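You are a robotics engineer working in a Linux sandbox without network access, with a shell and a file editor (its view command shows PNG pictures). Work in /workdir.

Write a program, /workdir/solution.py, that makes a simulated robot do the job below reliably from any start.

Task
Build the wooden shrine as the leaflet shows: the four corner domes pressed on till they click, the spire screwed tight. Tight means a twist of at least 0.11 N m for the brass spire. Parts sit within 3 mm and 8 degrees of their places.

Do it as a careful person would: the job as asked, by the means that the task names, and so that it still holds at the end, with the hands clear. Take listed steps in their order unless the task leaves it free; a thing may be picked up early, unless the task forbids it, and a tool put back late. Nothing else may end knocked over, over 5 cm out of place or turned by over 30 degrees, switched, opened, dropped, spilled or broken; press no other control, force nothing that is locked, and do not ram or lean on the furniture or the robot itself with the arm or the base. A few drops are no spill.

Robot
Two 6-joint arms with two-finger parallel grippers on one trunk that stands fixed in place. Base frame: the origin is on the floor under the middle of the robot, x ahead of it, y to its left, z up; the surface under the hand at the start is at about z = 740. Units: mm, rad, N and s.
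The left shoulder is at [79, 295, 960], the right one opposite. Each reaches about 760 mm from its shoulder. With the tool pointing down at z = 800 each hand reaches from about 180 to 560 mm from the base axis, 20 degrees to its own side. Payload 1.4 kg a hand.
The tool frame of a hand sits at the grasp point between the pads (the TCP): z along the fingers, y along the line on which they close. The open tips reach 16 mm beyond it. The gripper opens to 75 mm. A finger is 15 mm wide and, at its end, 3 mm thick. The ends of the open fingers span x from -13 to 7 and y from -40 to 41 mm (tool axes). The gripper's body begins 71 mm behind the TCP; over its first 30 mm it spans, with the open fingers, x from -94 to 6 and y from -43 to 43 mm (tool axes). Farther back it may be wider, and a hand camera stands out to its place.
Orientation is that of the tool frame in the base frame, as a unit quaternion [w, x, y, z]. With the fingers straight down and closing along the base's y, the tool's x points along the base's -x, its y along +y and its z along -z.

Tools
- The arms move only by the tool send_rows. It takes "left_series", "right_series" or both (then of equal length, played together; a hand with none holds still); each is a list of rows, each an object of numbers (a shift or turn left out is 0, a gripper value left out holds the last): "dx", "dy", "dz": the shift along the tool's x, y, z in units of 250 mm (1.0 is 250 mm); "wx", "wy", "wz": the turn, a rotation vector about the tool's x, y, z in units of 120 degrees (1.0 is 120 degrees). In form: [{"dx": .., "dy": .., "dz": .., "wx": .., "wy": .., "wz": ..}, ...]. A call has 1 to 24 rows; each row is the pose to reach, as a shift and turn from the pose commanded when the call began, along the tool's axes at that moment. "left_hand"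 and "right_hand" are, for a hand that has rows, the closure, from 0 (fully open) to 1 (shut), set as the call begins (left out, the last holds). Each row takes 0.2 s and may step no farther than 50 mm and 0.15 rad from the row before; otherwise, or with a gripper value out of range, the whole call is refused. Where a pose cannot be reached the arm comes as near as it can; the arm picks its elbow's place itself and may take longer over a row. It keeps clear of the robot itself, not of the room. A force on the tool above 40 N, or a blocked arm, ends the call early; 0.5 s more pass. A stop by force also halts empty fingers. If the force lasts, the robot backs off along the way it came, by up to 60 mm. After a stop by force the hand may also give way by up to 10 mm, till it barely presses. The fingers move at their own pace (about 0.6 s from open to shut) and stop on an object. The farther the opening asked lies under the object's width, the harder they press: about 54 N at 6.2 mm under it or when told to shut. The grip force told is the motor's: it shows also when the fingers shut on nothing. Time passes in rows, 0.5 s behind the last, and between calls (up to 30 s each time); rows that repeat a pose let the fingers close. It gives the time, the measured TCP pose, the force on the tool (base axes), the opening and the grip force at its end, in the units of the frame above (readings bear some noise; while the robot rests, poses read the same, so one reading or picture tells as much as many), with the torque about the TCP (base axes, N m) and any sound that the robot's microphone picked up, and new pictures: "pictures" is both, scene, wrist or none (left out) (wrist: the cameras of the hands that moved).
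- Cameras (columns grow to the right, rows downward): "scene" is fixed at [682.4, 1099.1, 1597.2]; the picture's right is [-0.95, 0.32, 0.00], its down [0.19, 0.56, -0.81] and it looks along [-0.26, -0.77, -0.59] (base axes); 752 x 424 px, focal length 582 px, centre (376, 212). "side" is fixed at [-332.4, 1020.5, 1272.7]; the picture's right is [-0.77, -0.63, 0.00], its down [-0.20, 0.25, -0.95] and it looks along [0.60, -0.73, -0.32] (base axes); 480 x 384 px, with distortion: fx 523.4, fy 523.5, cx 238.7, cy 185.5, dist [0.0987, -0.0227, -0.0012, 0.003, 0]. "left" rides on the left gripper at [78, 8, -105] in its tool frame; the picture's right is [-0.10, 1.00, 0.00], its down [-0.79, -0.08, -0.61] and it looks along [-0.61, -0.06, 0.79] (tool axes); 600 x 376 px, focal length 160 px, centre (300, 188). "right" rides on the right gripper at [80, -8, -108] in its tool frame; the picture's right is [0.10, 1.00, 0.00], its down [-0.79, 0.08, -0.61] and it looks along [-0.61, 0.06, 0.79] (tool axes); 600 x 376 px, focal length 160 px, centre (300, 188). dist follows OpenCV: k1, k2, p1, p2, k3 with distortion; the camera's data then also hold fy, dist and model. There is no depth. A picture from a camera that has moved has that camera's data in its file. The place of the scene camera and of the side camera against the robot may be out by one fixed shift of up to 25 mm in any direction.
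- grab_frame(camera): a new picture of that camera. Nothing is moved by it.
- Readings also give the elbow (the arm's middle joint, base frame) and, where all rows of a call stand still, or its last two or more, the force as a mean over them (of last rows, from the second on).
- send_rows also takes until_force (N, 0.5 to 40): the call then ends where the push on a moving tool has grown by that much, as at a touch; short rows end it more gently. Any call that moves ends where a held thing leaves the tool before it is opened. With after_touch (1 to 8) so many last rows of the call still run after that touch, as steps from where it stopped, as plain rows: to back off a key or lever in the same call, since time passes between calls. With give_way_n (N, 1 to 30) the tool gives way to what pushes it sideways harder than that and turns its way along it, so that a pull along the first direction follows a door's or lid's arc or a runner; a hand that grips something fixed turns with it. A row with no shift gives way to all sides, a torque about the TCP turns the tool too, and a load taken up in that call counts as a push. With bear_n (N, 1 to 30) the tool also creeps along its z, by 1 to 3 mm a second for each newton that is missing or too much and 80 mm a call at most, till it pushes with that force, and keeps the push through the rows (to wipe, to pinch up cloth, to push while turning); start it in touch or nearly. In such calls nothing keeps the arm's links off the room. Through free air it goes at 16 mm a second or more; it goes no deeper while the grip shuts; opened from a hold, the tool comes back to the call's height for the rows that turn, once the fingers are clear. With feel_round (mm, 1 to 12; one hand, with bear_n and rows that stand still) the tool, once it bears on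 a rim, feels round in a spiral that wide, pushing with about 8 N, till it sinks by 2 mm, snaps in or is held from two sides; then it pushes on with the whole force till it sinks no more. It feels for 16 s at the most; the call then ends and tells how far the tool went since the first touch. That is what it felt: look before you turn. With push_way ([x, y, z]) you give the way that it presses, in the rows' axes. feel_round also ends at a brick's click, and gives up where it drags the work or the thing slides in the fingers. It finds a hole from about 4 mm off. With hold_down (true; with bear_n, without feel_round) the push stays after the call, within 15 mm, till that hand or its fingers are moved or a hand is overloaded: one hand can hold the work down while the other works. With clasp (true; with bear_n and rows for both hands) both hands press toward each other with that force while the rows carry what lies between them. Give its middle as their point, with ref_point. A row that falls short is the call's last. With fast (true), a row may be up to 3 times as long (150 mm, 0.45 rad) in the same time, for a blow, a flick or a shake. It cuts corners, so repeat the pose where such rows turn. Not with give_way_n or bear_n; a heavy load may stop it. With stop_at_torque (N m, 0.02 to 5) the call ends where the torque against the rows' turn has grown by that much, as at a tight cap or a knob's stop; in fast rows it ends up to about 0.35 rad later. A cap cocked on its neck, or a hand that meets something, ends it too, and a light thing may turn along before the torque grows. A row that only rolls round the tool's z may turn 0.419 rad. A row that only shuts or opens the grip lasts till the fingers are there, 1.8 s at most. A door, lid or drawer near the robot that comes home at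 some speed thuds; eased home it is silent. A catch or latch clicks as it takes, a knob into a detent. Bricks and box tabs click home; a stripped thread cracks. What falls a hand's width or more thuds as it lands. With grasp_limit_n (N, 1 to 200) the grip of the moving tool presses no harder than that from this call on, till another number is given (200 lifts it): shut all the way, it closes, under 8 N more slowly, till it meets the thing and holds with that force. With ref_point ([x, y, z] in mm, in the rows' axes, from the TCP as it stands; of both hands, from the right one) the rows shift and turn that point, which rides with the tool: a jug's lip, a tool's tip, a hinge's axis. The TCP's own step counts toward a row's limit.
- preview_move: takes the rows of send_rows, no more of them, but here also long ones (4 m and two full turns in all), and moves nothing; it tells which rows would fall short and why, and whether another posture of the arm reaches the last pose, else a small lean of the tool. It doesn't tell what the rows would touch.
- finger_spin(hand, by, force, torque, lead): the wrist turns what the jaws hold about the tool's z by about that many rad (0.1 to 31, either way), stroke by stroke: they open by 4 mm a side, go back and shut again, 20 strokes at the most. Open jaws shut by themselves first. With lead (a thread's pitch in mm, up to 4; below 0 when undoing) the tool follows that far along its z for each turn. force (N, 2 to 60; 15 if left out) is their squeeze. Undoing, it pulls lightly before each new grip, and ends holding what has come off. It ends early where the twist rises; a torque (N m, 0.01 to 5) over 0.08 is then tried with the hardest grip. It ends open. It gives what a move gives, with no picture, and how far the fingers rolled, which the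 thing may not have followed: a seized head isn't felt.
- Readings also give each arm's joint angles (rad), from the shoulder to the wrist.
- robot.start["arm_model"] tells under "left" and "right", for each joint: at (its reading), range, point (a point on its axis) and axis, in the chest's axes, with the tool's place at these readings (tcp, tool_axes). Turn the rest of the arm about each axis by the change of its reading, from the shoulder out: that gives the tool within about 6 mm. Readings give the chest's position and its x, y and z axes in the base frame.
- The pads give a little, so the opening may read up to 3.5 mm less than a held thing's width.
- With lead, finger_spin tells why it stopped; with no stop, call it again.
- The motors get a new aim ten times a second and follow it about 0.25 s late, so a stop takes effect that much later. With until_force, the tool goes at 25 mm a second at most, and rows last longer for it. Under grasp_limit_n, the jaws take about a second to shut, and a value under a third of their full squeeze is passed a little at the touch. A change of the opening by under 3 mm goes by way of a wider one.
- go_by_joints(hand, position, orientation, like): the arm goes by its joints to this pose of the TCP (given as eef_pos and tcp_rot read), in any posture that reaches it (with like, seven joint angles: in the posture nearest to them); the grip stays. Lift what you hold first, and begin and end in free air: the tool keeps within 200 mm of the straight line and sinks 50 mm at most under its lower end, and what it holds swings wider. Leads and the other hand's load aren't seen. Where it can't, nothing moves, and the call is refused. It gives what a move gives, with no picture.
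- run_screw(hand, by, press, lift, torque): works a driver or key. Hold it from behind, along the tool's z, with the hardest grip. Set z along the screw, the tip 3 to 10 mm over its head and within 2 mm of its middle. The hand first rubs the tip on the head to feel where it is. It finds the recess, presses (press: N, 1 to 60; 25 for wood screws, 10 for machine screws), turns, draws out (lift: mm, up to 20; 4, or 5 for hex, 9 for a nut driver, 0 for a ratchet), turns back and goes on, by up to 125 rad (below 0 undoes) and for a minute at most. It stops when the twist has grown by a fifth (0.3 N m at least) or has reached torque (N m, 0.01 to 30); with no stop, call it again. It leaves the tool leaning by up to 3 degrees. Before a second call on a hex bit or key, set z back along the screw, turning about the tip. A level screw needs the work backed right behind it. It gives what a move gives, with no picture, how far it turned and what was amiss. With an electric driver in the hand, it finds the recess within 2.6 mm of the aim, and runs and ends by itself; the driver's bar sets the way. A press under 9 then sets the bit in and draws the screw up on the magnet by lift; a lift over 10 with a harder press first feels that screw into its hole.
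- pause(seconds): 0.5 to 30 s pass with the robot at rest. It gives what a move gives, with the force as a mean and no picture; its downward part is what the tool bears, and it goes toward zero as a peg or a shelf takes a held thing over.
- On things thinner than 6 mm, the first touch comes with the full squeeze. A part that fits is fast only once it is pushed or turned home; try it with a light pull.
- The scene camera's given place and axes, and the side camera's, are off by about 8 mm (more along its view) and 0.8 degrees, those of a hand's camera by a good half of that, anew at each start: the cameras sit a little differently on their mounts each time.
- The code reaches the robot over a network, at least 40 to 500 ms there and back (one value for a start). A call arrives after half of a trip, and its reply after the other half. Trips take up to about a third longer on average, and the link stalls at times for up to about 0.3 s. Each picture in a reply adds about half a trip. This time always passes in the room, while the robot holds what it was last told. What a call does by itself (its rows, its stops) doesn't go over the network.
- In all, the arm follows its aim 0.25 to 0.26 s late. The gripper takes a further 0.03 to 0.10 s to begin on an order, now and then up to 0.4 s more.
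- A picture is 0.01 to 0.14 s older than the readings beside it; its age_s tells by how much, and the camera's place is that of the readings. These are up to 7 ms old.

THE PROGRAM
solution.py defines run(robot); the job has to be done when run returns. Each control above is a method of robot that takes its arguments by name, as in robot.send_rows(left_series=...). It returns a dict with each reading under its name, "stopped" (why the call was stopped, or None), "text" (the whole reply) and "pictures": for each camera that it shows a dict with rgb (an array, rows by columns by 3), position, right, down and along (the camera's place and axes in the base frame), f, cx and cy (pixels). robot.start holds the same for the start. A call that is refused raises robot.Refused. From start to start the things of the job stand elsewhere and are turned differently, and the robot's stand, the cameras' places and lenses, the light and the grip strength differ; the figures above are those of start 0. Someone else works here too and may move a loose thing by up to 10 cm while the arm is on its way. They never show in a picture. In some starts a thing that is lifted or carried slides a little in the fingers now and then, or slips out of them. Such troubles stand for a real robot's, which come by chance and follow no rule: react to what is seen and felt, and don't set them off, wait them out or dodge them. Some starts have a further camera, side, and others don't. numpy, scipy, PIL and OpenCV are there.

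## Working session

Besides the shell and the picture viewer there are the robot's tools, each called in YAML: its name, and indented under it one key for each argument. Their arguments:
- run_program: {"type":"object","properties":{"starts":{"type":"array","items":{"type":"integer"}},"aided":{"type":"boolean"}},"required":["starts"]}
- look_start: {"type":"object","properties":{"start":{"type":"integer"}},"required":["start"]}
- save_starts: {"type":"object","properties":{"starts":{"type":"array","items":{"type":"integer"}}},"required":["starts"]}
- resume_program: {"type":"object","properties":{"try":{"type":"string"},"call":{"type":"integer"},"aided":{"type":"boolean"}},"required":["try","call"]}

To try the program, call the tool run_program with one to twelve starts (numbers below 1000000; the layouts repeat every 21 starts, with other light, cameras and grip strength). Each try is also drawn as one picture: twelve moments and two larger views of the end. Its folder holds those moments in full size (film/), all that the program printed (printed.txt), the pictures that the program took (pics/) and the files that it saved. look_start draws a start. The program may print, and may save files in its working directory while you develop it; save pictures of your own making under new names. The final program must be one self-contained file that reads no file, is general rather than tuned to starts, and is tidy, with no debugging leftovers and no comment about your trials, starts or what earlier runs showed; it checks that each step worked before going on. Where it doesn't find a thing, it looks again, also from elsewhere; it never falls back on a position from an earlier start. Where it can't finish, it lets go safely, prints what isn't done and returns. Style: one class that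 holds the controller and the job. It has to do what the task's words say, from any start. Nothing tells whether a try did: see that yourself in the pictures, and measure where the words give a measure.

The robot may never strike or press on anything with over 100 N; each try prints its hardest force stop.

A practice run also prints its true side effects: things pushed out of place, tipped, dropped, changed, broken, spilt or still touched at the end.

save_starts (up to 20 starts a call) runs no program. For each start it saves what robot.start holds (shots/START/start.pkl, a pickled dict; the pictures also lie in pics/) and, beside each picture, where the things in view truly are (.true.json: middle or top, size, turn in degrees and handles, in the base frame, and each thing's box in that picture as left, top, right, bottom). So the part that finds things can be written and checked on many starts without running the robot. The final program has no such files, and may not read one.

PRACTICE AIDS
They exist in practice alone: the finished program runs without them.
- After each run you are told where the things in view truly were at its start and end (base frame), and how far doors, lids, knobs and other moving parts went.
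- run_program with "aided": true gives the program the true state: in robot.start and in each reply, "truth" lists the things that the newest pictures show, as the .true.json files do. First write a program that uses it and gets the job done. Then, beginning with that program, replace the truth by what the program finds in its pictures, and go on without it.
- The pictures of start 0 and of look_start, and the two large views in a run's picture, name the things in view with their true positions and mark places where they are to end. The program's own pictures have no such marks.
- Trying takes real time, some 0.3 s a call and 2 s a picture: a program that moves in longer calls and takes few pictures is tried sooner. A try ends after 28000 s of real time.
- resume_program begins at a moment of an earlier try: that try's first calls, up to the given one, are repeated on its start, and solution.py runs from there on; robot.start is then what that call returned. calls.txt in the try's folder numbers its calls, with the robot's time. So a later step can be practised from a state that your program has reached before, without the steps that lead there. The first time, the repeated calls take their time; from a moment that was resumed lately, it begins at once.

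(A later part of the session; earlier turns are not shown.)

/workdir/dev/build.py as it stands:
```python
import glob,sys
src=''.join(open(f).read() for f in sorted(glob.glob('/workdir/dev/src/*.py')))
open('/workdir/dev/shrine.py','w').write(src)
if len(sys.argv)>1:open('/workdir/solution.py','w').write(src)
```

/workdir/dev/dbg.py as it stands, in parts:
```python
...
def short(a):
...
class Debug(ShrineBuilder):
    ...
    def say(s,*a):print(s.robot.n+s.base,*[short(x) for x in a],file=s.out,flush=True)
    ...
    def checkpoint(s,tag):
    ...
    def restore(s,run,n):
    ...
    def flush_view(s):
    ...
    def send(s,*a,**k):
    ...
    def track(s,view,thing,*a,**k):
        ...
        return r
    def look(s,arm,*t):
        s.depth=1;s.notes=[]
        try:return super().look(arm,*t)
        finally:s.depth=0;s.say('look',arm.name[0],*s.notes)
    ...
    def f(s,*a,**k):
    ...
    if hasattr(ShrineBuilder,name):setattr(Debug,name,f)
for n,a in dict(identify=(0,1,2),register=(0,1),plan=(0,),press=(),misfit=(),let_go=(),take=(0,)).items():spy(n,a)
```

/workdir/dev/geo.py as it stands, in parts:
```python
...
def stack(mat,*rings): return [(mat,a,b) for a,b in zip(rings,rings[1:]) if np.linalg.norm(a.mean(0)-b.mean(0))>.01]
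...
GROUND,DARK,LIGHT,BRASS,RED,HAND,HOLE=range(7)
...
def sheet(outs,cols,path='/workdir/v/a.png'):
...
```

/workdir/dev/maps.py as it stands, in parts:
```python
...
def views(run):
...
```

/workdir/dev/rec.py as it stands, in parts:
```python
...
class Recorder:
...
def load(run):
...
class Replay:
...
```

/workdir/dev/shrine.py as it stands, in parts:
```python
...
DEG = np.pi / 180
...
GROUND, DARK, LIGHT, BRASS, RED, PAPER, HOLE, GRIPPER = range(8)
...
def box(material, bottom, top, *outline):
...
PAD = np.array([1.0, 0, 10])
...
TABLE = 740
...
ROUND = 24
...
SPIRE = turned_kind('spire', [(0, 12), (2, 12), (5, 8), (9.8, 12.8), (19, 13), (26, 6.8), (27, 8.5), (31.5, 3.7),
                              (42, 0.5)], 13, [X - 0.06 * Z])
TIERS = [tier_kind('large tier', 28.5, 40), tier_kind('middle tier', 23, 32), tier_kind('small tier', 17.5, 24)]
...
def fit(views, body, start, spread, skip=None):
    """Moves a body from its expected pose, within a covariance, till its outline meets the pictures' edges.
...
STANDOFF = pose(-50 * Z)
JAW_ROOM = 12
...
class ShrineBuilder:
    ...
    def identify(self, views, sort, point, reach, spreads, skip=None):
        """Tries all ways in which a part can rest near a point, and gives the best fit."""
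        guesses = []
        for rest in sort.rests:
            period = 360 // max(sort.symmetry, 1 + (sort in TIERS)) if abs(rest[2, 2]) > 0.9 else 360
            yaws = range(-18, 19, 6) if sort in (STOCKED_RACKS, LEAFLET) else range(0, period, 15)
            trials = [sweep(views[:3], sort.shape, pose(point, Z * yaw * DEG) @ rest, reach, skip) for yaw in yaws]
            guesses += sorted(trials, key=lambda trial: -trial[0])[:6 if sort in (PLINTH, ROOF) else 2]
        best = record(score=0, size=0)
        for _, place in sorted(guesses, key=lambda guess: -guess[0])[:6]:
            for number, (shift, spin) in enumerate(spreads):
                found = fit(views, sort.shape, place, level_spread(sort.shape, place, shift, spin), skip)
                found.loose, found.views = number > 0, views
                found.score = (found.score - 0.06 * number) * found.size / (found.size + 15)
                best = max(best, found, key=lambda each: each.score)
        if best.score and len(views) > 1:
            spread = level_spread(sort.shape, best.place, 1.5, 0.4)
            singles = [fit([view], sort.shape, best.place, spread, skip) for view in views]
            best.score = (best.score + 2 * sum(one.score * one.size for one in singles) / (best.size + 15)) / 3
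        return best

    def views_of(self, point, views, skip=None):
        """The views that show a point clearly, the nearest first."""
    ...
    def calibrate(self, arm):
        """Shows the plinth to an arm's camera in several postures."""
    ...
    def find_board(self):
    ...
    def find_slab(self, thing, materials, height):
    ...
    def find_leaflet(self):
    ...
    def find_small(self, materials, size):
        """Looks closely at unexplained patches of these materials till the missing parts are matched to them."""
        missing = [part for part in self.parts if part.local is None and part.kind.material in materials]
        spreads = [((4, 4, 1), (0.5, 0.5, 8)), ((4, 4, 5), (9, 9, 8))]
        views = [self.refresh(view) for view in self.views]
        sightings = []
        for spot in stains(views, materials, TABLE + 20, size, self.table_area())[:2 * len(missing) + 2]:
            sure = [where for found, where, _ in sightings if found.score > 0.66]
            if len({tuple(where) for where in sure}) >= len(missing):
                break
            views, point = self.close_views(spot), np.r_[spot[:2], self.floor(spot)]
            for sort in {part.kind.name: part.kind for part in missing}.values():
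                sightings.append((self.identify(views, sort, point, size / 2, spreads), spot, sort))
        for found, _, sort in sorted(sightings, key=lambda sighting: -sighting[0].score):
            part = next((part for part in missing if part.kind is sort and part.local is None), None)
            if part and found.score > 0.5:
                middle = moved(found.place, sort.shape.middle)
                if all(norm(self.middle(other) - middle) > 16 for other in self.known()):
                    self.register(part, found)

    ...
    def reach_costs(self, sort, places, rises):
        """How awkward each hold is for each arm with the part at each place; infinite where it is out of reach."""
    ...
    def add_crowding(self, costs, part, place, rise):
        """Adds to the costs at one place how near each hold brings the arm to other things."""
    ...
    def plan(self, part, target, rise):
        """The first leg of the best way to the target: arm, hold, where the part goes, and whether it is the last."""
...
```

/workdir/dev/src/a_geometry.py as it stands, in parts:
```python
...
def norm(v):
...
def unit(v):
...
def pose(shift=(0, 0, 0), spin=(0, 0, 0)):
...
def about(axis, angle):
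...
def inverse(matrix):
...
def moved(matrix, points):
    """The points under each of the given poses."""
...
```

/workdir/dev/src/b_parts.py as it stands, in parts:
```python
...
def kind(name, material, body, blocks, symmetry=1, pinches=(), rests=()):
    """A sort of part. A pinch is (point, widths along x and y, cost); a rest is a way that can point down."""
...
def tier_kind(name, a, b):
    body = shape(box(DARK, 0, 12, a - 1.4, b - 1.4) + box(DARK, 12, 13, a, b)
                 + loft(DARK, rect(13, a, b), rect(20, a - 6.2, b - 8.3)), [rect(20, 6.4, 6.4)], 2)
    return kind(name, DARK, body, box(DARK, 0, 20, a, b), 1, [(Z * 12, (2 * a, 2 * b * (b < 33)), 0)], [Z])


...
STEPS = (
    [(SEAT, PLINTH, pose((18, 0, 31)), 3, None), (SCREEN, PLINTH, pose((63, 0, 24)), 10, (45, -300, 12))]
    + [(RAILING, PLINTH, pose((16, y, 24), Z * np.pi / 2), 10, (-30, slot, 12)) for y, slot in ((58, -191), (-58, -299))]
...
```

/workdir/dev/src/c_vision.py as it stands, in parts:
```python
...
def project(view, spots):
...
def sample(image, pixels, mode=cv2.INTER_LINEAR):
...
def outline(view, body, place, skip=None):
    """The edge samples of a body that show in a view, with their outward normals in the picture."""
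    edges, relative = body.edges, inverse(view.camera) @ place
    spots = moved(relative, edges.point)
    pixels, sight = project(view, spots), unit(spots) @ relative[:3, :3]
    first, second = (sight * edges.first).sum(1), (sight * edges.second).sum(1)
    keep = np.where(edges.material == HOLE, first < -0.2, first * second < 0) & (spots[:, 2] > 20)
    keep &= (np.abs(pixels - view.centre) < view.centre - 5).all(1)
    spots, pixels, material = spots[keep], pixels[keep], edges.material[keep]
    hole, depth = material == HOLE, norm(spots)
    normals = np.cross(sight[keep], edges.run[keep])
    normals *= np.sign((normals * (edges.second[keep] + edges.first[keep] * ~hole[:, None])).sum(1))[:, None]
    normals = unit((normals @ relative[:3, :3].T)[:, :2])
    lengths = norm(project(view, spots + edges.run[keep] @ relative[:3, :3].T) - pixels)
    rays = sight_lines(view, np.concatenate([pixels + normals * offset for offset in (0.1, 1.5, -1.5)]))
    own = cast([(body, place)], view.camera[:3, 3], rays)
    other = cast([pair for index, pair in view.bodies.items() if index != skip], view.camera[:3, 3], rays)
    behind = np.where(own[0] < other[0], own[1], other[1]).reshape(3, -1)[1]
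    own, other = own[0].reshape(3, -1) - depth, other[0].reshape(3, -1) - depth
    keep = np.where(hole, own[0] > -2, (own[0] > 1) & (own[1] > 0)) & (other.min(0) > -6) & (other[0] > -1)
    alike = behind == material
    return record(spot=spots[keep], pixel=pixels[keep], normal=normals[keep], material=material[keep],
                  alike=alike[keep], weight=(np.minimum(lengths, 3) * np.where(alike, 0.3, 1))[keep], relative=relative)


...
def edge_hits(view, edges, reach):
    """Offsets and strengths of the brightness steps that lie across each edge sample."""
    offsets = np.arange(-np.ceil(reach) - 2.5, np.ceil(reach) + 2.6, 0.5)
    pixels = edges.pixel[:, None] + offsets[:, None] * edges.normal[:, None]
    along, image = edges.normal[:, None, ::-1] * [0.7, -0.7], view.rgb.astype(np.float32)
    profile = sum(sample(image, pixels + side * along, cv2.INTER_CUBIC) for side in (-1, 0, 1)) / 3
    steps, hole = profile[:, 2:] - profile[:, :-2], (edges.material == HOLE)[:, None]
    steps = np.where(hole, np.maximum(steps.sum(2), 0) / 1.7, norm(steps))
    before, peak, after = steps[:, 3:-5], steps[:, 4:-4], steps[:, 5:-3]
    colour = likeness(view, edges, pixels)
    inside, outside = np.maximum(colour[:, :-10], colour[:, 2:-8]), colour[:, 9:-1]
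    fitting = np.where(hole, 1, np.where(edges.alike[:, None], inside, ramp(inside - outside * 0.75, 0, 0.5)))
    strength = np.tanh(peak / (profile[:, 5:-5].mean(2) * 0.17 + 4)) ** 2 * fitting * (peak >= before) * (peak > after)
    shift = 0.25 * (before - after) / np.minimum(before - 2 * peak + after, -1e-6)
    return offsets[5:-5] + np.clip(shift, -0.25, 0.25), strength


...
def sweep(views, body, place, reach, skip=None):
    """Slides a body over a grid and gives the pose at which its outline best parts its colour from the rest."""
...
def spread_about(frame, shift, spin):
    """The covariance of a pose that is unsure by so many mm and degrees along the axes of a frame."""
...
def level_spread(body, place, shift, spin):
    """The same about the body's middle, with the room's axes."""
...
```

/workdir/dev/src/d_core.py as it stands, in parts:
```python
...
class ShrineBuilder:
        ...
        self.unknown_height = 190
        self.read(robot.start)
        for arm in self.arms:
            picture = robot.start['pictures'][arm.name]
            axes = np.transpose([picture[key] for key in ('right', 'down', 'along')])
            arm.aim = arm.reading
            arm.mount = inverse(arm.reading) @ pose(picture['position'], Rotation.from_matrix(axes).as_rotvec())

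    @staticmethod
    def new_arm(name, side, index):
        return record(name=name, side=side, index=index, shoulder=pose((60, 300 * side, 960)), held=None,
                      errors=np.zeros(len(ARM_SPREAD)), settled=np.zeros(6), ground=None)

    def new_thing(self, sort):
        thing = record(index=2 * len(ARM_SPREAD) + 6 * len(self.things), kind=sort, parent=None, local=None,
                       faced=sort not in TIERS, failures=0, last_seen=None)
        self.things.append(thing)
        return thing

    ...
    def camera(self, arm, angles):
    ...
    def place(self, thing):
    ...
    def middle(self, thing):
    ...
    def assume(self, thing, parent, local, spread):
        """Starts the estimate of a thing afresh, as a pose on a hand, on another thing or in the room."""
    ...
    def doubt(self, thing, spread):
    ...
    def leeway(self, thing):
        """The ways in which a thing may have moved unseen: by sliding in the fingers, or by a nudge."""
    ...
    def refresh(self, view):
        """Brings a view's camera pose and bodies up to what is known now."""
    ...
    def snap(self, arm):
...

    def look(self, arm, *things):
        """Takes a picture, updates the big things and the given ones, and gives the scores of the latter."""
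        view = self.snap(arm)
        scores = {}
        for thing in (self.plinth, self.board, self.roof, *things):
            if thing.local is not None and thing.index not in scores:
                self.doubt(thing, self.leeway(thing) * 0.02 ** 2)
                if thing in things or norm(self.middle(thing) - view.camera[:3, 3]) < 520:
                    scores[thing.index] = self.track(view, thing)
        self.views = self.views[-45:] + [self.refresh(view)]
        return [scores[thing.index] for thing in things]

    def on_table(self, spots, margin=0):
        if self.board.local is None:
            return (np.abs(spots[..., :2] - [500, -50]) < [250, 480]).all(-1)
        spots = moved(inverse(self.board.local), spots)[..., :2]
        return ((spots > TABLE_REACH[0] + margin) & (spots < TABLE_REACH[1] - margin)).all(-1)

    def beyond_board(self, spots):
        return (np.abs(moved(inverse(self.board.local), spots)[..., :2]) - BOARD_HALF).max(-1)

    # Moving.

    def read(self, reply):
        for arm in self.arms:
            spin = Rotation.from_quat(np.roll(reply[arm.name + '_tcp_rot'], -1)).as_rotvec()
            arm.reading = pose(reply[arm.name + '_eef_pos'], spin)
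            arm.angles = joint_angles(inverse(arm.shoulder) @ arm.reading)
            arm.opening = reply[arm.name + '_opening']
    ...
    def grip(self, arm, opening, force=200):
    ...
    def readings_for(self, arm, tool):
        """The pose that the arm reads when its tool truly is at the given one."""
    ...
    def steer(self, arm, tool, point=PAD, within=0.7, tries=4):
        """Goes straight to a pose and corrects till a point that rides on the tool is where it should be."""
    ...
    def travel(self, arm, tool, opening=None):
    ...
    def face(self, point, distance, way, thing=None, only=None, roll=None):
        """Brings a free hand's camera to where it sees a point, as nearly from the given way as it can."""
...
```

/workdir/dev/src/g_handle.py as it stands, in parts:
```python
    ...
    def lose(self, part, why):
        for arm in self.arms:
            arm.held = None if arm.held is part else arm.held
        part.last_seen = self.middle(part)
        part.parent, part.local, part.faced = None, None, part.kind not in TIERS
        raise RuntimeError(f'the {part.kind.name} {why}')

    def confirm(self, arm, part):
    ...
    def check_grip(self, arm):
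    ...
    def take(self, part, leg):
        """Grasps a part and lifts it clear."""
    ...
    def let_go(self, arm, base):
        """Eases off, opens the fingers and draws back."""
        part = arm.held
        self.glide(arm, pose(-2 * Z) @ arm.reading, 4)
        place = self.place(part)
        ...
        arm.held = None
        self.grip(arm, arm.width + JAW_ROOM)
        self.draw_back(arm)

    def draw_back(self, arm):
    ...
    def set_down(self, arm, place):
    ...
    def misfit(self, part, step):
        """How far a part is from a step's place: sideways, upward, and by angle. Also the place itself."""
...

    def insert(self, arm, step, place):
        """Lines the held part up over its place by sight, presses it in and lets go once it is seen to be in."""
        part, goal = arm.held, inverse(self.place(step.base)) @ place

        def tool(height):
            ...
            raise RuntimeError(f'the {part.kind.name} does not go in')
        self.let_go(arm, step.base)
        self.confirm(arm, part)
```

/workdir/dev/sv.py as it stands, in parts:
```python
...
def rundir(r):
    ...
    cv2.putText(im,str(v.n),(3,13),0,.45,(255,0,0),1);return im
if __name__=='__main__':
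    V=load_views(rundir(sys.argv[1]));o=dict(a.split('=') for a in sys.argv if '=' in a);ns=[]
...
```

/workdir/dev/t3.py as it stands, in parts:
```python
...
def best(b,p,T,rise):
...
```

```bash
cd /workdir/dev; sed -n '/step 0/,$p' ../runs/019_start0/out.txt;  sed -n '/step 0/,$p' ../runs/019_start8/out.txt; python3 sv.py 8 130-160 s=1.6 c=150,0,450,240
```

```text
103 == step 0 seat cpu 76 clock 308.90
103 misfit -> aside 179.2 above -29.8 angle 12.7
103 plan seat0 -> <left w50 c6.3 last=True [491.8  42.  779.6] y-180 t0.1 lean20>
105 look l plin:0.70/0.7/0.1 boar:0.89/0.2/0.0 roof:0.81/0.7/0.1 seat:0.57/0.2/0.2
107 look l plin:0.67/2.5/0.3 boar:0.84/0.5/0.0 roof:0.76/0.5/0.1 seat:0.59/0.4/0.6
115 look l plin:0.78/0.5/0.0 boar:0.87/0.5/0.1 roof:0.79/0.3/0.0 seat:0.73/0.4/1.4
115 take seat0 -> None
117 look l plin:0.84/2.5/0.3 boar:0.71/0.4/0.1 roof:0.77/0.8/0.1 seat:0.49/0.4/0.9
120 look l plin:0.85/1.7/0.1 boar:0.74/0.4/0.0 roof:0.79/0.1/0.0 seat:0.46/0.0/0.3
125 press -> -1.93
126 look l plin:0.83/1.4/0.1 boar:0.69/0.5/0.1 roof:0.79/0.2/0.0 seat:0.60/0.1/0.2
126 misfit -> aside 0.5 above -1.7 angle 0.5
129 let_go -> None
130 look l plin:0.82/0.9/0.1 boar:0.63/0.1/0.0 roof:0.75/0.3/0.0 seat:0.59/2.1/1.3
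130 misfit -> aside 0.7 above -2.3 angle 0.9
130 FAIL the seat does not sit right
130 == end cpu 77 clock 347.70
91 == step 0 seat cpu 65 clock 271.70
91 misfit -> aside 363.7 above -31.6 angle 45.5
91 plan seat0 -> <right w40 c6.3 last=True [ 493.  -160.3  779.4] y-180 t0.0 lean0>
94 look r plin:0.86/1.0/0.1 boar:0.88/0.2/0.0 seat:0.58/0.5/0.2
96 look r plin:0.85/0.9/0.2 boar:0.86/0.4/0.0 seat:0.59/0.5/0.4
100 look r plin:0.90/0.5/0.0 boar:0.85/0.4/0.1 seat:0.69/0.2/1.8
100 take seat0 -> None
103 look r plin:0.84/1.2/0.1 boar:0.00/0.0/0.0 roof:0.66/0.2/0.0 seat:0.57/0.1/0.5
109 look r plin:0.84/0.9/0.1 boar:0.00/0.0/0.0 roof:0.70/0.0/0.0 seat:0.53/0.2/0.2
114 look r plin:0.84/0.4/0.1 boar:0.00/0.0/0.0 roof:0.76/0.1/0.0 seat:0.53/0.0/0.1
122 press -> -1.61
123 look r plin:0.82/0.7/0.1 boar:0.00/0.0/0.0 roof:0.78/0.1/0.0 seat:0.64/0.0/0.3
123 misfit -> aside 0.8 above -1.1 angle 0.4
126 let_go -> None
127 look r plin:0.88/0.3/0.1 boar:0.00/0.0/0.0 roof:0.72/0.1/0.0 seat:0.66/1.3/2.6
127 misfit -> aside 0.6 above -1.6 angle 2.9
127 misfit -> aside 0.6 above -1.6 angle 2.9
127 misfit -> aside 0.6 above -1.6 angle 2.9
127 == step 1 back screen cpu 66 clock 320.70
127 misfit -> aside 303.6 above -20.2 angle 0.2
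127 plan back screen1 -> <right w6 c6.3 last=True [ 537.5 -160.4  772.4] y180 t0.0 lean30>
130 look r plin:0.00/0.0/0.0 boar:0.77/1.4/0.2 roof:0.00/0.0/0.0 back:0.73/0.3/0.4
133 look r plin:0.00/0.0/0.0 boar:0.80/0.3/0.1 roof:0.00/0.0/0.0 back:0.55/0.3/0.3
138 look r plin:0.00/0.0/0.0 boar:0.78/1.1/0.1 roof:0.00/0.0/0.0 back:0.77/0.5/0.5
138 take back screen1 -> None
141 look r plin:0.77/0.6/0.1 boar:0.00/0.0/0.0 roof:0.63/0.2/0.0 back:0.73/0.6/0.2
147 look r plin:0.79/1.1/0.1 boar:0.00/0.0/0.0 roof:0.64/0.2/0.0 back:0.79/0.1/0.1
151 press -> 10.27
153 press -> -0.13
154 look r plin:0.75/1.9/0.2 boar:0.00/0.0/0.0 roof:0.62/0.4/0.0 back:0.84/0.1/0.2
154 misfit -> aside 0.4 above 0.4 angle 1.1
157 let_go -> None
158 look r plin:0.84/1.2/0.1 boar:0.00/0.0/0.0 roof:0.52/0.1/0.0 back:0.73/4.7/7.9
158 misfit -> aside 4.8 above -1.9 angle 7.4
158 FAIL the back screen does not sit right
158 == end cpu 68 clock 367.00
```

View /workdir/v/a.png

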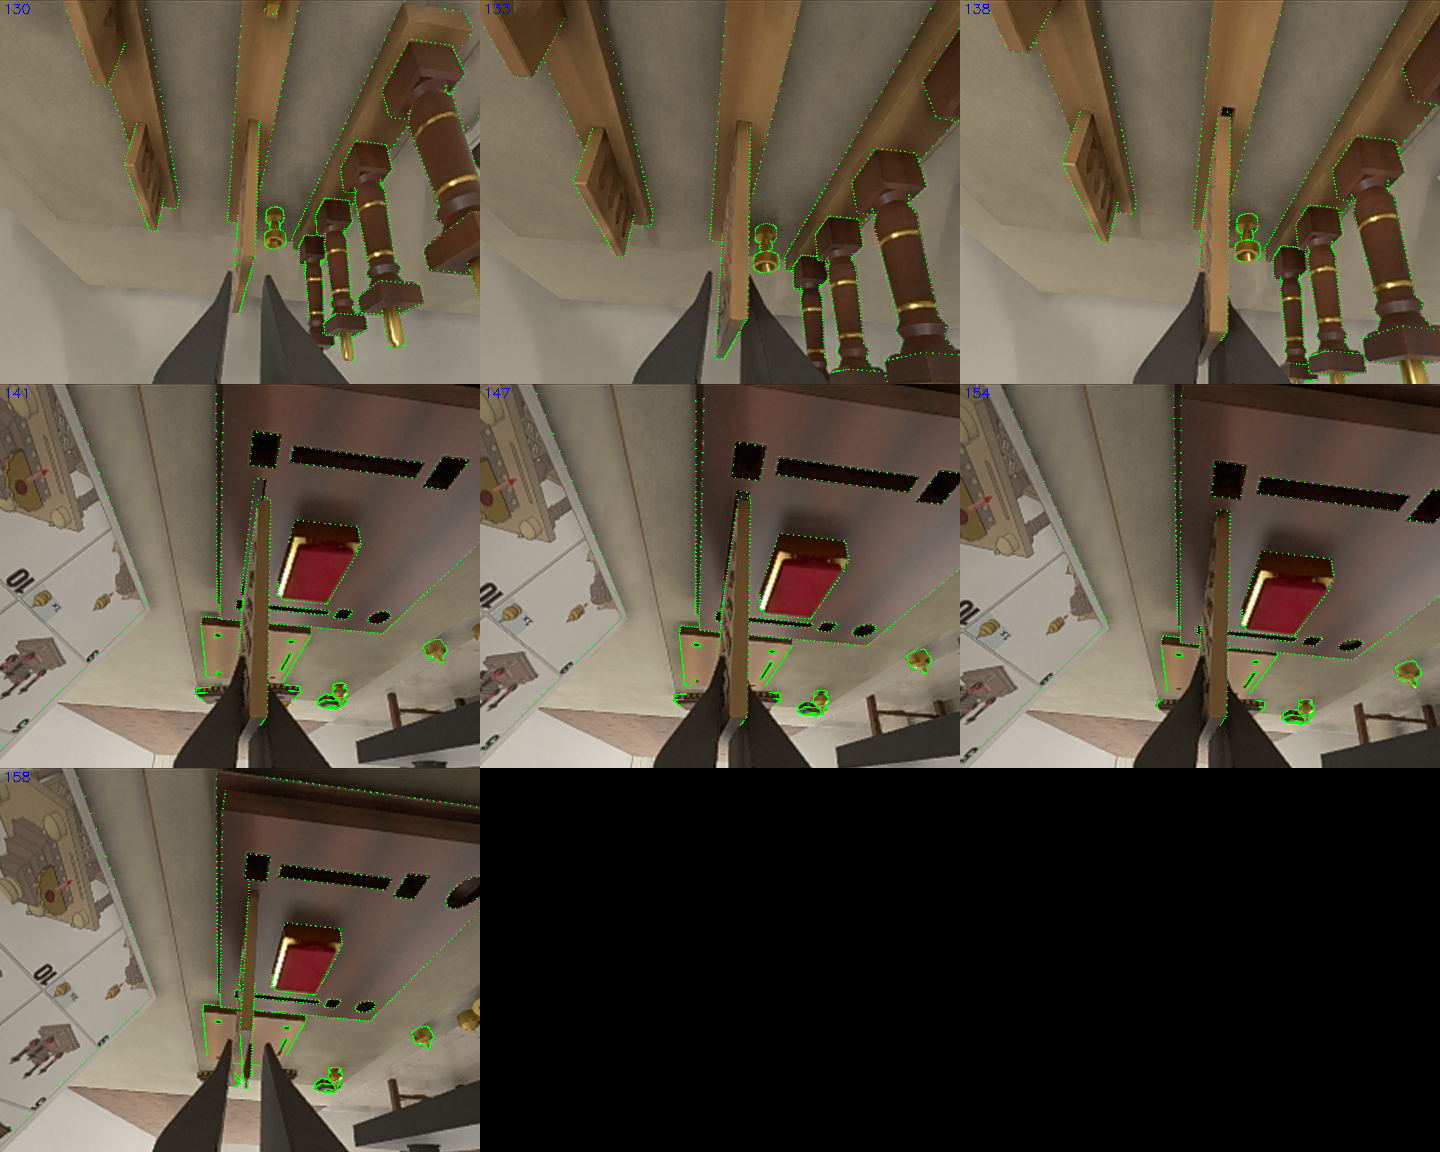

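```bash
cd /workdir/dev; cat > mv.py <<'E'
"""mv.py RUN [name]: changes in the true places"""
from sv import *
L=load(rundir(sys.argv[1]));seen={}
for n,(a,r) in enumerate(L):
    for t in r.get('truth') or []:
        if len(sys.argv)>2 and sys.argv[2] not in t['name']:continue
        key=np.r_[t['centre'],t['yaw'],t['tilt']];old=seen.setdefault(t['name'],[])
        if not any(np.abs(key-o).max()<1.5 for o in old):
            if len(old)>={'shrine pillar':4,'side railing':2,'small shrine lamp':2}.get(t['name'],1):print(n,r['clock'],t['name'],key,r['left_eef_pos'],r['right_eef_pos'])
            old.append(key)
E
python3 mv.py 018_start1; python3 - <<'E'
from rec import *
L=load('018_start1')
for n,(a,r) in enumerate(L[:30]):
    if r['pictures']:print(n,r['clock'],r['left_eef_pos'],r['right_eef_pos'],[t['centre'] for t in r['truth'] if 'roof' in t['name']])
E
grep -v "track\|look" ../runs/018_start1/out.txt | cut -c1-130 | sed -n '1,200p' | awk '/identify/ {if ($0 ~ /<0\.[4-9]/ || $0 ~ /dome/) print; next} /register/ {next} {print}' | head -36
```

```text
57 152.6 shrine roof [499.  73. 791. -90.   0.] [411.1, 73.3, 830.4] [299.5, -374.2, 1088.7]
0 0.0 [307.3, 129.2, 979.4] [252.5, -470.5, 1004.0] [[520.0, 95.0, 791.0]]
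3 6.2 [399.9, -41.4, 992.9] [298.6, -373.0, 1085.8] [[520.0, 95.0, 791.0]]
5 10.4 [390.7, -39.9, 993.4] [298.7, -372.9, 1085.9] [[520.0, 95.0, 791.0]]
7 14.2 [370.4, -88.9, 998.3] [298.7, -372.9, 1086.0] [[520.0, 95.0, 791.0]]
9 17.6 [331.3, -118.0, 976.3] [298.8, -372.9, 1086.1] [[520.0, 95.0, 791.0]]
11 23.5 [440.2, -8.8, 996.5] [298.7, -372.9, 1086.4] [[520.0, 95.0, 791.0]]
13 27.1 [469.1, 37.1, 971.9] [298.8, -372.8, 1086.4] [[520.0, 95.0, 791.0]]
16 37.7 [301.3, 372.7, 1088.9] [434.7, -137.8, 983.8] [[520.0, 95.0, 791.0]]
18 42.2 [301.3, 372.7, 1088.8] [384.2, -156.9, 998.6] [[520.0, 95.0, 791.0]]
20 46.5 [301.2, 372.7, 1088.8] [417.3, -84.7, 1015.0] [[520.0, 95.0, 791.0]]
22 50.0 [301.1, 372.8, 1088.7] [392.2, -44.1, 1001.3] [[520.0, 95.0, 791.0]]
24 56.2 [301.0, 372.8, 1088.7] [436.9, -162.2, 1009.3] [[520.0, 95.0, 791.0]]
26 59.5 [301.0, 372.8, 1088.7] [451.0, -171.9, 1013.0] [[520.0, 95.0, 791.0]]
29 67.6 [300.9, 372.8, 1088.6] [359.8, -304.1, 1010.8] [[520.0, 95.0, 791.0]]
3 identify [v3] plinth [ 470. -110.  749.] -> <0.94 801 [ 467.1 -114.9  753.6] y-2 t2.4>
16 identify [v16] plinth [ 470. -110.  749.] -> <0.90 966 [ 487.7 -109.8  756.4] y-4 t1.3>
33 identify [v33 v31 v29 v9] board [ 490.  -365.3  740. ] -> <0.67 4350 [ 445.8 -107.6  740.2] y0 t0.3>
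33 identify [v26 v13 v24 v11] leaflet [ 736.4 -146.1  739.8] -> <0.52 1057 [ 655.5 -152.1  742. ] y-2 t3.7>
33 identify [v13 v11 v5 v22] plinth [475.8 -97.3 749. ] -> <0.89 3423 [ 475.1 -105.5  749. ] y0 t0.3>
56 identify [v50 v52 v47 v54] roof [504.3  98.9 749. ] -> <0.52 2406 [514.5  98.2 750.6] y0 t0.4>
60 identify [v60 v58 v52 v47] middle tier [386.5  78.7 749. ] -> <0.75 1757 [385.2  81.8 749. ] y7 t0.2>
60 identify [v60 v58 v52 v47] small tier [386.5  78.7 749. ] -> <0.49 1505 [383.5  97.3 748.2] y97 t0.4>
65 identify [v63 v65 v58 v54] large tier [323.5 249.7 749. ] -> <0.71 1958 [319.8 250.  749.3] y118 t0.4>
70 identify [v68 v70 v43 v35] seat [ 251.5 -344.3  740. ] -> <0.61 1171 [ 251.8 -342.9  742.2] y-5 t0.4>
70 identify [v68 v70 v43 v35] small tier [ 251.5 -344.3  740. ] -> <0.45 987 [ 250.2 -342.9  772.3] y175 t178.8>
75 identify [v75 v73 v65 v63] small tier [449.5 240.7 749. ] -> <0.74 1147 [447.7 239.5 748.9] y73 t0.1>
94 identify [v75 v73 v56 v65] dome [535.2 251.9 749. ] -> <0.57 478 [536.8 254.3 750.4] y0 t0.2>
94 identify [v75 v73 v56 v65] spire [535.2 251.9 749. ] -> <0.69 727 [535.5 254.5 748.3] y-0 t0.4>
101 identify [v101 v98 v60 v45] dome [300.2 -18.1 749. ] -> <0.64 498 [299.9 -17.6 747.9] y1 t0.6>
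101 identify [v101 v98 v60 v45] spire [300.2 -18.1 749. ] -> <0.43 782 [299.5 -17.2 745. ] y-2 t0.5>
106 identify [v106 v104 v37 v60] lamp [ 665.2 -463.1  740. ] -> <0.63 265 [ 650.8 -470.2  738.5] y2 t0.1>
106 identify [v106 v104 v37 v60] dome [ 665.2 -463.1  740. ] -> <0.30 219 [ 658.9 -466.5  750.8] y34 t85.5>
110 identify [v108 v110 v70 v43] lamp [ 430.2 -228.1  749. ] -> <0.58 721 [ 429.9 -226.4  749.1] y2 t0.4>
110 identify [v108 v110 v70 v43] dome [ 430.2 -228.1  749. ] -> <0.28 583 [ 431.5 -225.8  747.8] y-5 t0.4>
110 identify [v70 v68 v43 v35] dome [ 250.2 -288.1  740. ] -> <0.50 560 [ 252.1 -285.2  739.1] y-4 t0.2>
110 identify [v70 v68 v43 v35] spire [ 250.2 -288.1  740. ] -> <0.44 821 [ 252.6 -284.7  735.4] y-3 t0.9>
114 identify [v104 v37 v114 v112] lamp [ 635.2 -478.1  740. ] -> <0.64 390 [ 651.5 -470.3  737.6] y3 t0.2>
114 identify [v104 v37 v114 v112] dome [ 635.2 -478.1  740. ] -> <0.52 315 [ 654.1 -466.4  748.3] y-140 t85.4>
120 identify [v117 v120 v65 v75] dome [245.2 131.9 740. ] -> <0.70 591 [240.1 125.9 738.8] y5 t0.6>
120 identify [v117 v120 v65 v75] spire [245.2 131.9 740. ] -> <0.47 908 [239.8 125.4 736.5] y-5 t1.7>
123 identify [v123 v65 v117 v98] dome [245.2 196.9 740. ] -> <0.68 513 [240.8 182.5 738.8] y-1 t0.1>
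123 identify [v123 v65 v117 v98] spire [245.2 196.9 740. ] -> <0.50 771 [240.9 182.  736.1] y3 t0.2>
123 == survey cpu 117 clock 438.20
123 plinth-3 [ 476.  -107.1  748.4] y0 t0.1
123 board-2 [ 447.  -107.4  739.5] y0 t0.2
123 leaflet-1 [ 655.5 -152.1  742. ] y-2 t3.7
123 seat0 [ 252.3 -342.5  740.3] y-5 t0.1
123 back screen1 [ 492.8 -407.2  752.2] y0 t0.2
123 railing2 [ 417.5 -298.4  751.7] y0 t0.2
123 railing3 [ 417.8 -406.4  751.9] y0 t0.2
```

```bash
cd /workdir/dev; cat >> sv.py <<'E'
def rebuild(run,cp=None,lo=0):
    run=rundir(run);R=Replay(run);b=Debug(R,sys.stdout,False)
    cp=cp or min(int(f.split('cp')[-1][:-4]) for f in glob.glob(f'/workdir/runs/{run}/cp*.pkl'))
    b.restore(run,cp);b.base=0
    for i,(a,r) in enumerate(R.log[:cp+1]):
        if i>lo and r['pictures']:
            R.n=i-1;b.views.append(b.snap(b.arms['right' in r['pictures']]))
    return b
E
python3 - <<'E'
p='sv.py';s=open(p).read()
a=s.index("if __name__");b=s.index("def rebuild")
open(p,'w').write(s[:a]+s[b:]+s[a:b])
E
cat > t4.py <<'E'
from sv import *
o=[]
for run in ['018_start0','018_start1','018_start10','018_start15','019_start8']:
    b=rebuild(run,lo=33);tr={x['name'].replace(' tower',''):x for a,r in b.robot.log for x in r['truth']}
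    for p in b.parts[15:18]:
        T=b.place(p);yaw=np.arctan2(T[1,0],T[0,0])/DEG
        if np.cos((yaw-90-tr[p.kind.name]['yaw'])*DEG)<0:T=T@about(Z,np.pi)
        a,h=p.kind.blocks[0,0,:2];res=[]
        for v in b.views_of(b.middle(p),b.views,p.index):
            for side in(-1,1):
                d=v.camera[:3,3]-moved(T,(side*a,0,6));c=unit(d)@T[:3,0]*side
                q=c*160/norm(d)
                if q>.15:
                    g=np.stack(np.meshgrid([side*(a-1)],np.linspace(-h,h,80),np.linspace(16,-4,24),indexing='ij'),-1)[0].swapaxes(0,1)
                    px=project(v,moved(inverse(v.camera)@T,g));im=sample(v.rgb,px,cv2.INTER_CUBIC)
                    br=sample(v.maps[BRASS],px)[7:18,4:-4].mean()/255
                    res.append((q,side,br,im))
        res.sort(key=lambda r:-r[0])
        print(run,p.kind.name[:3],*[f"{'B' if s<0 else 'n'}{q:.2f}:{br:.2f}" for q,s,br,_ in res[:7]])
        for q,s,br,im in res[:4]:
            im=cv2.resize((255*(im/255)**.7).astype('uint8')[...,::-1],None,fx=2,fy=2);cv2.putText(im,f"{'B' if s<0 else 'n'}{q:.2f}",(0,9),0,.35,(255,255,255));o.append(np.pad(im,((1,1),(1,1),(0,0))))
geo.sheet(o,8)
E
python3 t4.py
```

```text
018_start0 lar B0.50:0.27
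018_start0 mid B0.40:0.27 B0.24:0.44 n0.23:0.03 n0.20:0.05 B0.19:0.12 B0.17:0.09
018_start0 sma n0.57:0.35 n0.44:0.29 n0.40:0.23 n0.21:0.00 n0.19:0.32 n0.19:0.12
018_start1 lar n0.57:0.32 n0.51:0.38 B0.45:0.36 n0.41:0.30 B0.26:0.55 B0.17:0.06
018_start1 mid B0.56:0.49 B0.56:0.55 B0.54:0.54 B0.50:0.44 B0.31:0.43 B0.18:0.08 B0.16:0.00
018_start1 sma n0.49:0.34 n0.49:0.50 B0.46:0.34 n0.39:0.53 B0.37:0.21 n0.37:0.51 B0.37:0.42
018_start10 lar n0.25:0.08 B0.21:0.16 n0.20:0.21
018_start10 mid n0.57:0.54 n0.52:0.52 n0.44:0.60 n0.37:0.70 B0.35:0.37 n0.30:0.53 n0.30:0.57
018_start10 sma n0.58:0.30 B0.27:0.43 B0.20:0.02 B0.18:0.00
018_start15 lar n0.72:0.48 n0.72:0.50 n0.41:0.43 n0.37:0.31 n0.36:0.40 n0.33:0.30 n0.32:0.31
018_start15 mid n0.63:0.26 B0.55:0.58 B0.55:0.50 B0.48:0.42 B0.45:0.53 B0.43:0.59 B0.29:0.31
018_start15 sma B0.60:0.28 B0.52:0.28 n0.51:0.62 B0.49:0.33 B0.46:0.31 B0.40:0.51 n0.38:0.02
019_start8 lar n0.58:0.30 n0.31:0.30 n0.29:0.38 B0.16:0.41 B0.15:0.12
019_start8 mid B0.56:0.40 B0.45:0.43 n0.42:0.45 B0.35:0.52 n0.34:0.51 n0.28:0.31 n0.26:0.23
019_start8 sma B0.54:0.28 n0.44:0.43 n0.38:0.29 n0.30:0.32 n0.26:0.63 n0.23:0.61 n0.22:0.41
```

View /workdir/v/a.png

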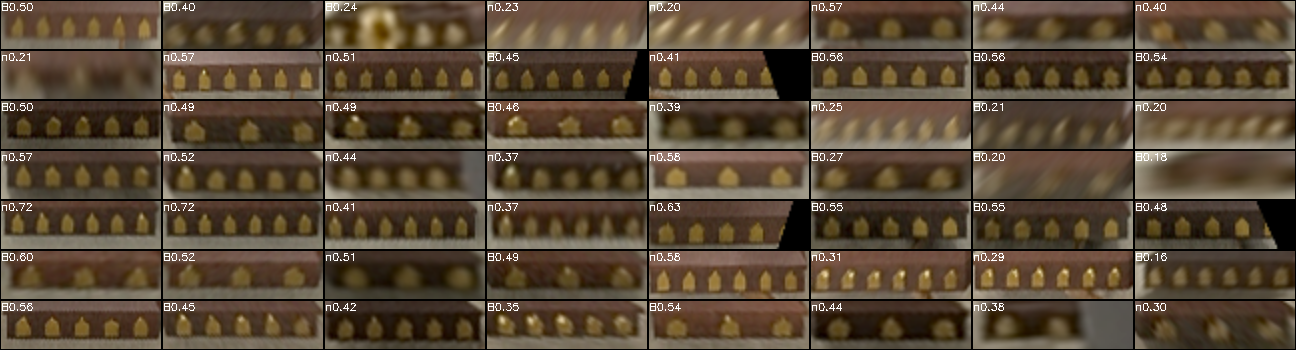

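```bash
cd /workdir/dev; cat > ed.py <<'E'
import glob
def rep(old,new,files=None,all=False):
    hits=[p for p in (files or sorted(glob.glob('/workdir/dev/src/*.py'))) if old in open(p).read()]
    n=sum(open(p).read().count(old) for p in hits)
    if n!=1 and not(all and n):print('!! MATCHES',n,repr(old[:80]));return
    for p in hits:s=open(p).read();open(p,'w').write(s.replace(old,new))
def fn(text):
    """replace whole functions/methods by name; '# after X' first line inserts a new one"""
    import re
    for blk in re.split(r'\n@@\n',text.strip('\n')):
        after=None
        if blk.startswith('# after '):after,blk=blk.split('\n',1);after=after[8:]
        delete=blk.startswith('# delete ')
        name=blk[9:].strip() if delete else after or re.search(r'def (\w+)',blk).group(1)
        for p in sorted(glob.glob('/workdir/dev/src/*.py')):
            L=open(p).read().split('\n')
            I=[i for i,l in enumerate(L) if re.match(rf'(    )?def {name}\(',l)]
            if I:
                i=I[0];ind=len(L[i])-len(L[i].lstrip());j=i+1
                while j<len(L) and(not L[j].strip() or len(L[j])-len(L[j].lstrip())>ind):j+=1
                while not L[j-1].strip():j-=1
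                if L[i-1].strip()=='@staticmethod':i-=1
                gap=['']*(1 if ind else 2)
                if delete:L[i-len(gap):j]=[]
                elif after:L[j:j]=gap+blk.split('\n')
                else:L[i:j]=blk.split('\n')
                open(p,'w').write('\n'.join(L));break
        else:print('!! NO FUNCTION',name)
E
python3 - <<'E'
from ed import *
rep("box(DARK, 0, 20, a, b), 1,","box(DARK, 0, 20, a, b), 2,")
rep("360 // max(sort.symmetry, 1 + (sort in TIERS))","360 // sort.symmetry")
rep("""local=None,
                       faced=sort not in TIERS, failures=0""","""local=None,
                       failures=0""")
rep("part.parent, part.local, part.faced = None, None, part.kind not in TIERS","part.parent = part.local = None")
rep("pose((18, 0, 31)), 3,","pose((18, 0, 28)), 6,")
rep("alike=alike[keep],","alike=alike[keep], mirrors=((material == BRASS) & np.isin(behind, (DARK, LIGHT, RED)))[keep],\n                 ")
rep("    strength = np.tanh(peak","    fitting = np.maximum(fitting, 0.7 * edges.mirrors[:, None])\n    strength = np.tanh(peak")
rep("""        self.let_go(arm, step.base)
        self.confirm(arm, part)""","""        self.let_go(arm, step.base)
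        self.assume(part, step.base, self.misfit(part, step).goal, spread_about(np.eye(4), 0.7, 1))
        self.confirm(arm, part)""")
fn('''
    def look(self, arm, *things):
        """Takes a picture, updates the big things and the given ones, and gives the scores of the latter."""
        view = self.snap(arm)
        scores = {}
        for thing in (self.plinth, self.board, self.roof, *things):
            if thing.local is not None and thing.index not in scores:
                self.doubt(thing, self.leeway(thing) * 0.02 ** 2)
                if thing in things or norm(self.middle(thing) - view.camera[:3, 3]) < 520:
                    score = self.track(view, thing)
                    if thing in (self.plinth, self.roof) and thing.parent is None and (score or 1) < 0.45:
                        score = self.follow(view, thing) or score
                    scores[thing.index] = score
        self.views = self.views[-45:] + [self.refresh(view)]
        return [scores[thing.index] for thing in things]
@@
# after track
    def follow(self, view, thing):
        """Takes up the new place of a big thing if the view clearly shows that it has been shoved aside."""
        body = thing.kind.shape
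        guess = max((sweep([view], body, thing.local @ about(Z, yaw * DEG), 105, thing.index) for yaw in (0, -12, 12)),
                    key=lambda trial: trial[0])[1]
        found = fit([view], body, guess, level_spread(body, guess, (10, 10, 2), (0.7, 0.7, 6)), thing.index)
        if found.score < 0.68 or found.size < 300:
            return None
        self.assume(thing, None, found.place, level_spread(body, found.place, (5, 5, 2), (0.7, 0.7, 2)))
        return self.track(view, thing)
''')
E
cat >> src/g_handle.py <<'E'

    def plan_strokes(self, part):
        """The arm, the hold and the range of turns about the spire's axis that suit best."""
        place = self.place(part)
        costs = self.reach_costs(SPIRE, place[None], [5])[0]
        self.add_crowding(costs, part, place, 5)
        costs = costs.reshape(2, ROUND, -1)
        worst = np.maximum.accumulate([np.roll(costs, count, 1) for count in range(11)])[1:]
        worst += 9 / np.arange(1, 11)[:, None, None, None]
        count, number, hold = np.unravel_index(worst.argmin(), (10, 2, len(SPIRE.holds)))
        if np.isinf(worst.min()):
            raise RuntimeError('the spire cannot be turned')
        return self.arms[number], SPIRE.holds[hold], (count + 1) * 15 * DEG

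    def screw(self, step):
        part = step.part
        arm, hold, stroke = self.plan_strokes(part)
        turns = np.linspace(0, -stroke, int(np.ceil(stroke / 0.4)) + 1)

        def tool(turn):
            return self.place(part) @ about(Z, turn) @ hold

        def rotate(start, end):
            lead = pose(0.5 * (moved(arm.aim, PAD) - moved(arm.reading, PAD)))
            way = np.linspace(start, end, int(abs(end - start) / 0.09) + 2)[1:]
            self.send(arm, [lead @ self.readings_for(arm, tool(turn)) for turn in way])
            return arm.torque[2]

        self.travel(arm, tool(0) @ STANDOFF, 44)
        self.confirm(arm, part)
        for number in range(int(27 / stroke)):
            self.steer(arm, tool(0), within=1.2)
            self.grip(arm, 0)
            torques = np.array([rotate(*pair) for pair in zip(turns, turns[1:])])
            self.say('stroke', number, arm.opening, torques * 100, self.place(self.roof))
            self.grip(arm, 44)
            rotate(-stroke, 0)
            self.look(arm, part, self.roof)
            if torques.max() > 0.45:
                break
        self.draw_back(arm)
E
cat > src/h_job.py <<'E'

    # The job.

    def is_home(self, part, step):
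        miss = self.misfit(part, step)
        return miss.aside < 2.8 and abs(miss.above) < 2.5 and miss.angle < 7

    def choose(self, step):
        """The free part of the step's kind that is nearest to its place. A missing one is searched for."""
        used = [other.part for other in self.steps if other.done]
        free = [part for part in self.parts if part.kind is step.kind and part not in used]
        if all(part.local is None for part in free):
            self.search()
        free = [part for part in free if part.local is not None]
        if not free:
            raise RuntimeError(f'the {step.kind.name} is nowhere to be seen')
        return min(free, key=lambda part: norm(self.place(part)[:3, 3] - (self.place(step.base) @ step.goal)[:3, 3]))

    def do_step(self, step):
        """Brings a part to the step's place, in as many legs as it takes."""
        holding = any(arm.held for arm in self.arms)
        part = step.part = step.part if holding else self.choose(step)
        for _ in range(5):
            if not holding:
                if self.is_home(part, step):
                    break
                step.leg = self.plan(part, self.place(step.base) @ step.goal, step.rise)
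                if step.leg is None:
                    raise RuntimeError(f'the {part.kind.name} is out of reach')
                step.leg.goal = inverse(self.place(step.base)) @ step.leg.place
                self.take(part, step.leg)
            holding = False
            if step.leg.last:
                self.insert(step.leg.arm, step, step.leg.goal)
                break
            self.set_down(step.leg.arm, step.leg.place)
        if not self.is_home(part, step):
            raise RuntimeError(f'the {part.kind.name} does not sit right')
        self.assume(part, step.base, self.misfit(part, step).goal, spread_about(np.eye(4), 0.4, 0.3))
        if step.kind is SPIRE:
            self.screw(step)
        step.done = True

    def recover(self):
        """Frees the empty hands after a setback and looks for what has gone missing."""
        for arm in self.arms:
            if arm.held:
                self.grip(arm, 0)
                self.check_grip(arm)
            elif arm.opening < 70:
                self.grip(arm, arm.opening + JAW_ROOM)
                self.draw_back(arm)
        if any(part.last_seen is not None for part in self.parts):
            self.search()

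    def persist(self, step):
        for attempt in range(8):
            try:
                if attempt:
                    self.recover()
                return self.do_step(step)
            except RuntimeError as setback:
                print(f'Setback: {setback}.')
                if step.part:
                    step.part.failures += 0.5
        raise RuntimeError(f'the {step.kind.name} could not be fitted')
E
python3 - <<'E'
from ed import *
rep("def insert(self, arm, step, place):","def insert(self, arm, step, goal):")
rep("        part, goal = arm.held, inverse(self.place(step.base)) @ place\n","        part = arm.held\n")
fn('''
# after find_small
    def find_parts(self):
        if self.roof.local is None:
            self.find_slab(self.roof, [LIGHT, DARK], 21)
        self.unknown_height = 45
        for materials, size in (([DARK, RED], 45), ([LIGHT], 60), ([BRASS], 25)):
            self.find_small(materials, size)
@@
# after find_parts
    def search(self):
        """Looks for the missing parts, first where they were last seen and then all over the table."""
        try:
            spots = [part.last_seen for part in self.parts if part.last_seen is not None]
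            for everywhere in [False] * bool(spots) + [True] * 2:
                if all(part.local is not None for part in self.parts):
                    break
                self.unknown_height, self.views = 100, []
                if everywhere:
                    self.scan_table()
                for spot, side in product([] if everywhere else spots, (0.5, -0.5)):
                    self.look(self.face(np.r_[spot[:2], TABLE + 20], 280, (-0.3, side, 1)))
                self.find_parts()
        finally:
            self.unknown_height = 0
            for part in self.parts:
                part.last_seen = None
@@
    def scan_table(self):
        for number, y in enumerate(range(-440, 441, 220)):
            for x in (-110, 150)[::(-1) ** number]:
                point = moved(self.board.local, (x, y, 0)) + self.random.normal(0, (15, 15, 0))
                self.look(self.face(point, 280, (-0.15 if x < 0 else -0.3, -0.2 * (-1) ** number, 1)))
@@
    def survey(self):
        for arm in self.arms:
            self.calibrate(arm)
        self.find_board()
        self.find_leaflet()
        self.find_slab(self.plinth, [DARK], 43)
        self.search()
''')
rep("        spreads = [((4, 4, 1)","        if not missing:\n            return\n        spreads = [((4, 4, 1)")
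rep("take=(0,))","take=(0,),do_step=(),recover=(),follow=(1,),plan_strokes=())",['dbg.py'])
rep("press=(),misfit=(),let_go=(),","press=(),",['dbg.py'])
rep("    def look(s,arm,*t):","""    def misfit(s,*a):
        r=super().misfit(*a)
        if r.aside<30 and short(r)!=getattr(s,'lm',0):s.lm=short(r);s.say(r)
        return r
    def look(s,arm,*t):""",['dbg.py'])
E
cat >> dbg.py <<'E'
def go(robot,resume=None,upto=20):
    b=Debug(Recorder(robot))
    try:
        if resume:b.restore(*resume)
        else:b.survey()
        for i,st in enumerate(b.steps[:upto]):
            if not st.done:b.checkpoint(f'step {i} {st.kind.name}');b.persist(st)
    except RuntimeError as e:print(e);b.say('FAIL',e)
    b.flush_view();b.checkpoint('end')
    print(sum(s.done for s in b.steps),round(time.process_time()))
E
cat > ../solution.py <<'E'
import sys; sys.path.insert(0,'/workdir/dev')
from dbg import go
def run(robot):go(robot)
E
python3 build.py
```

```text
(no output)
```

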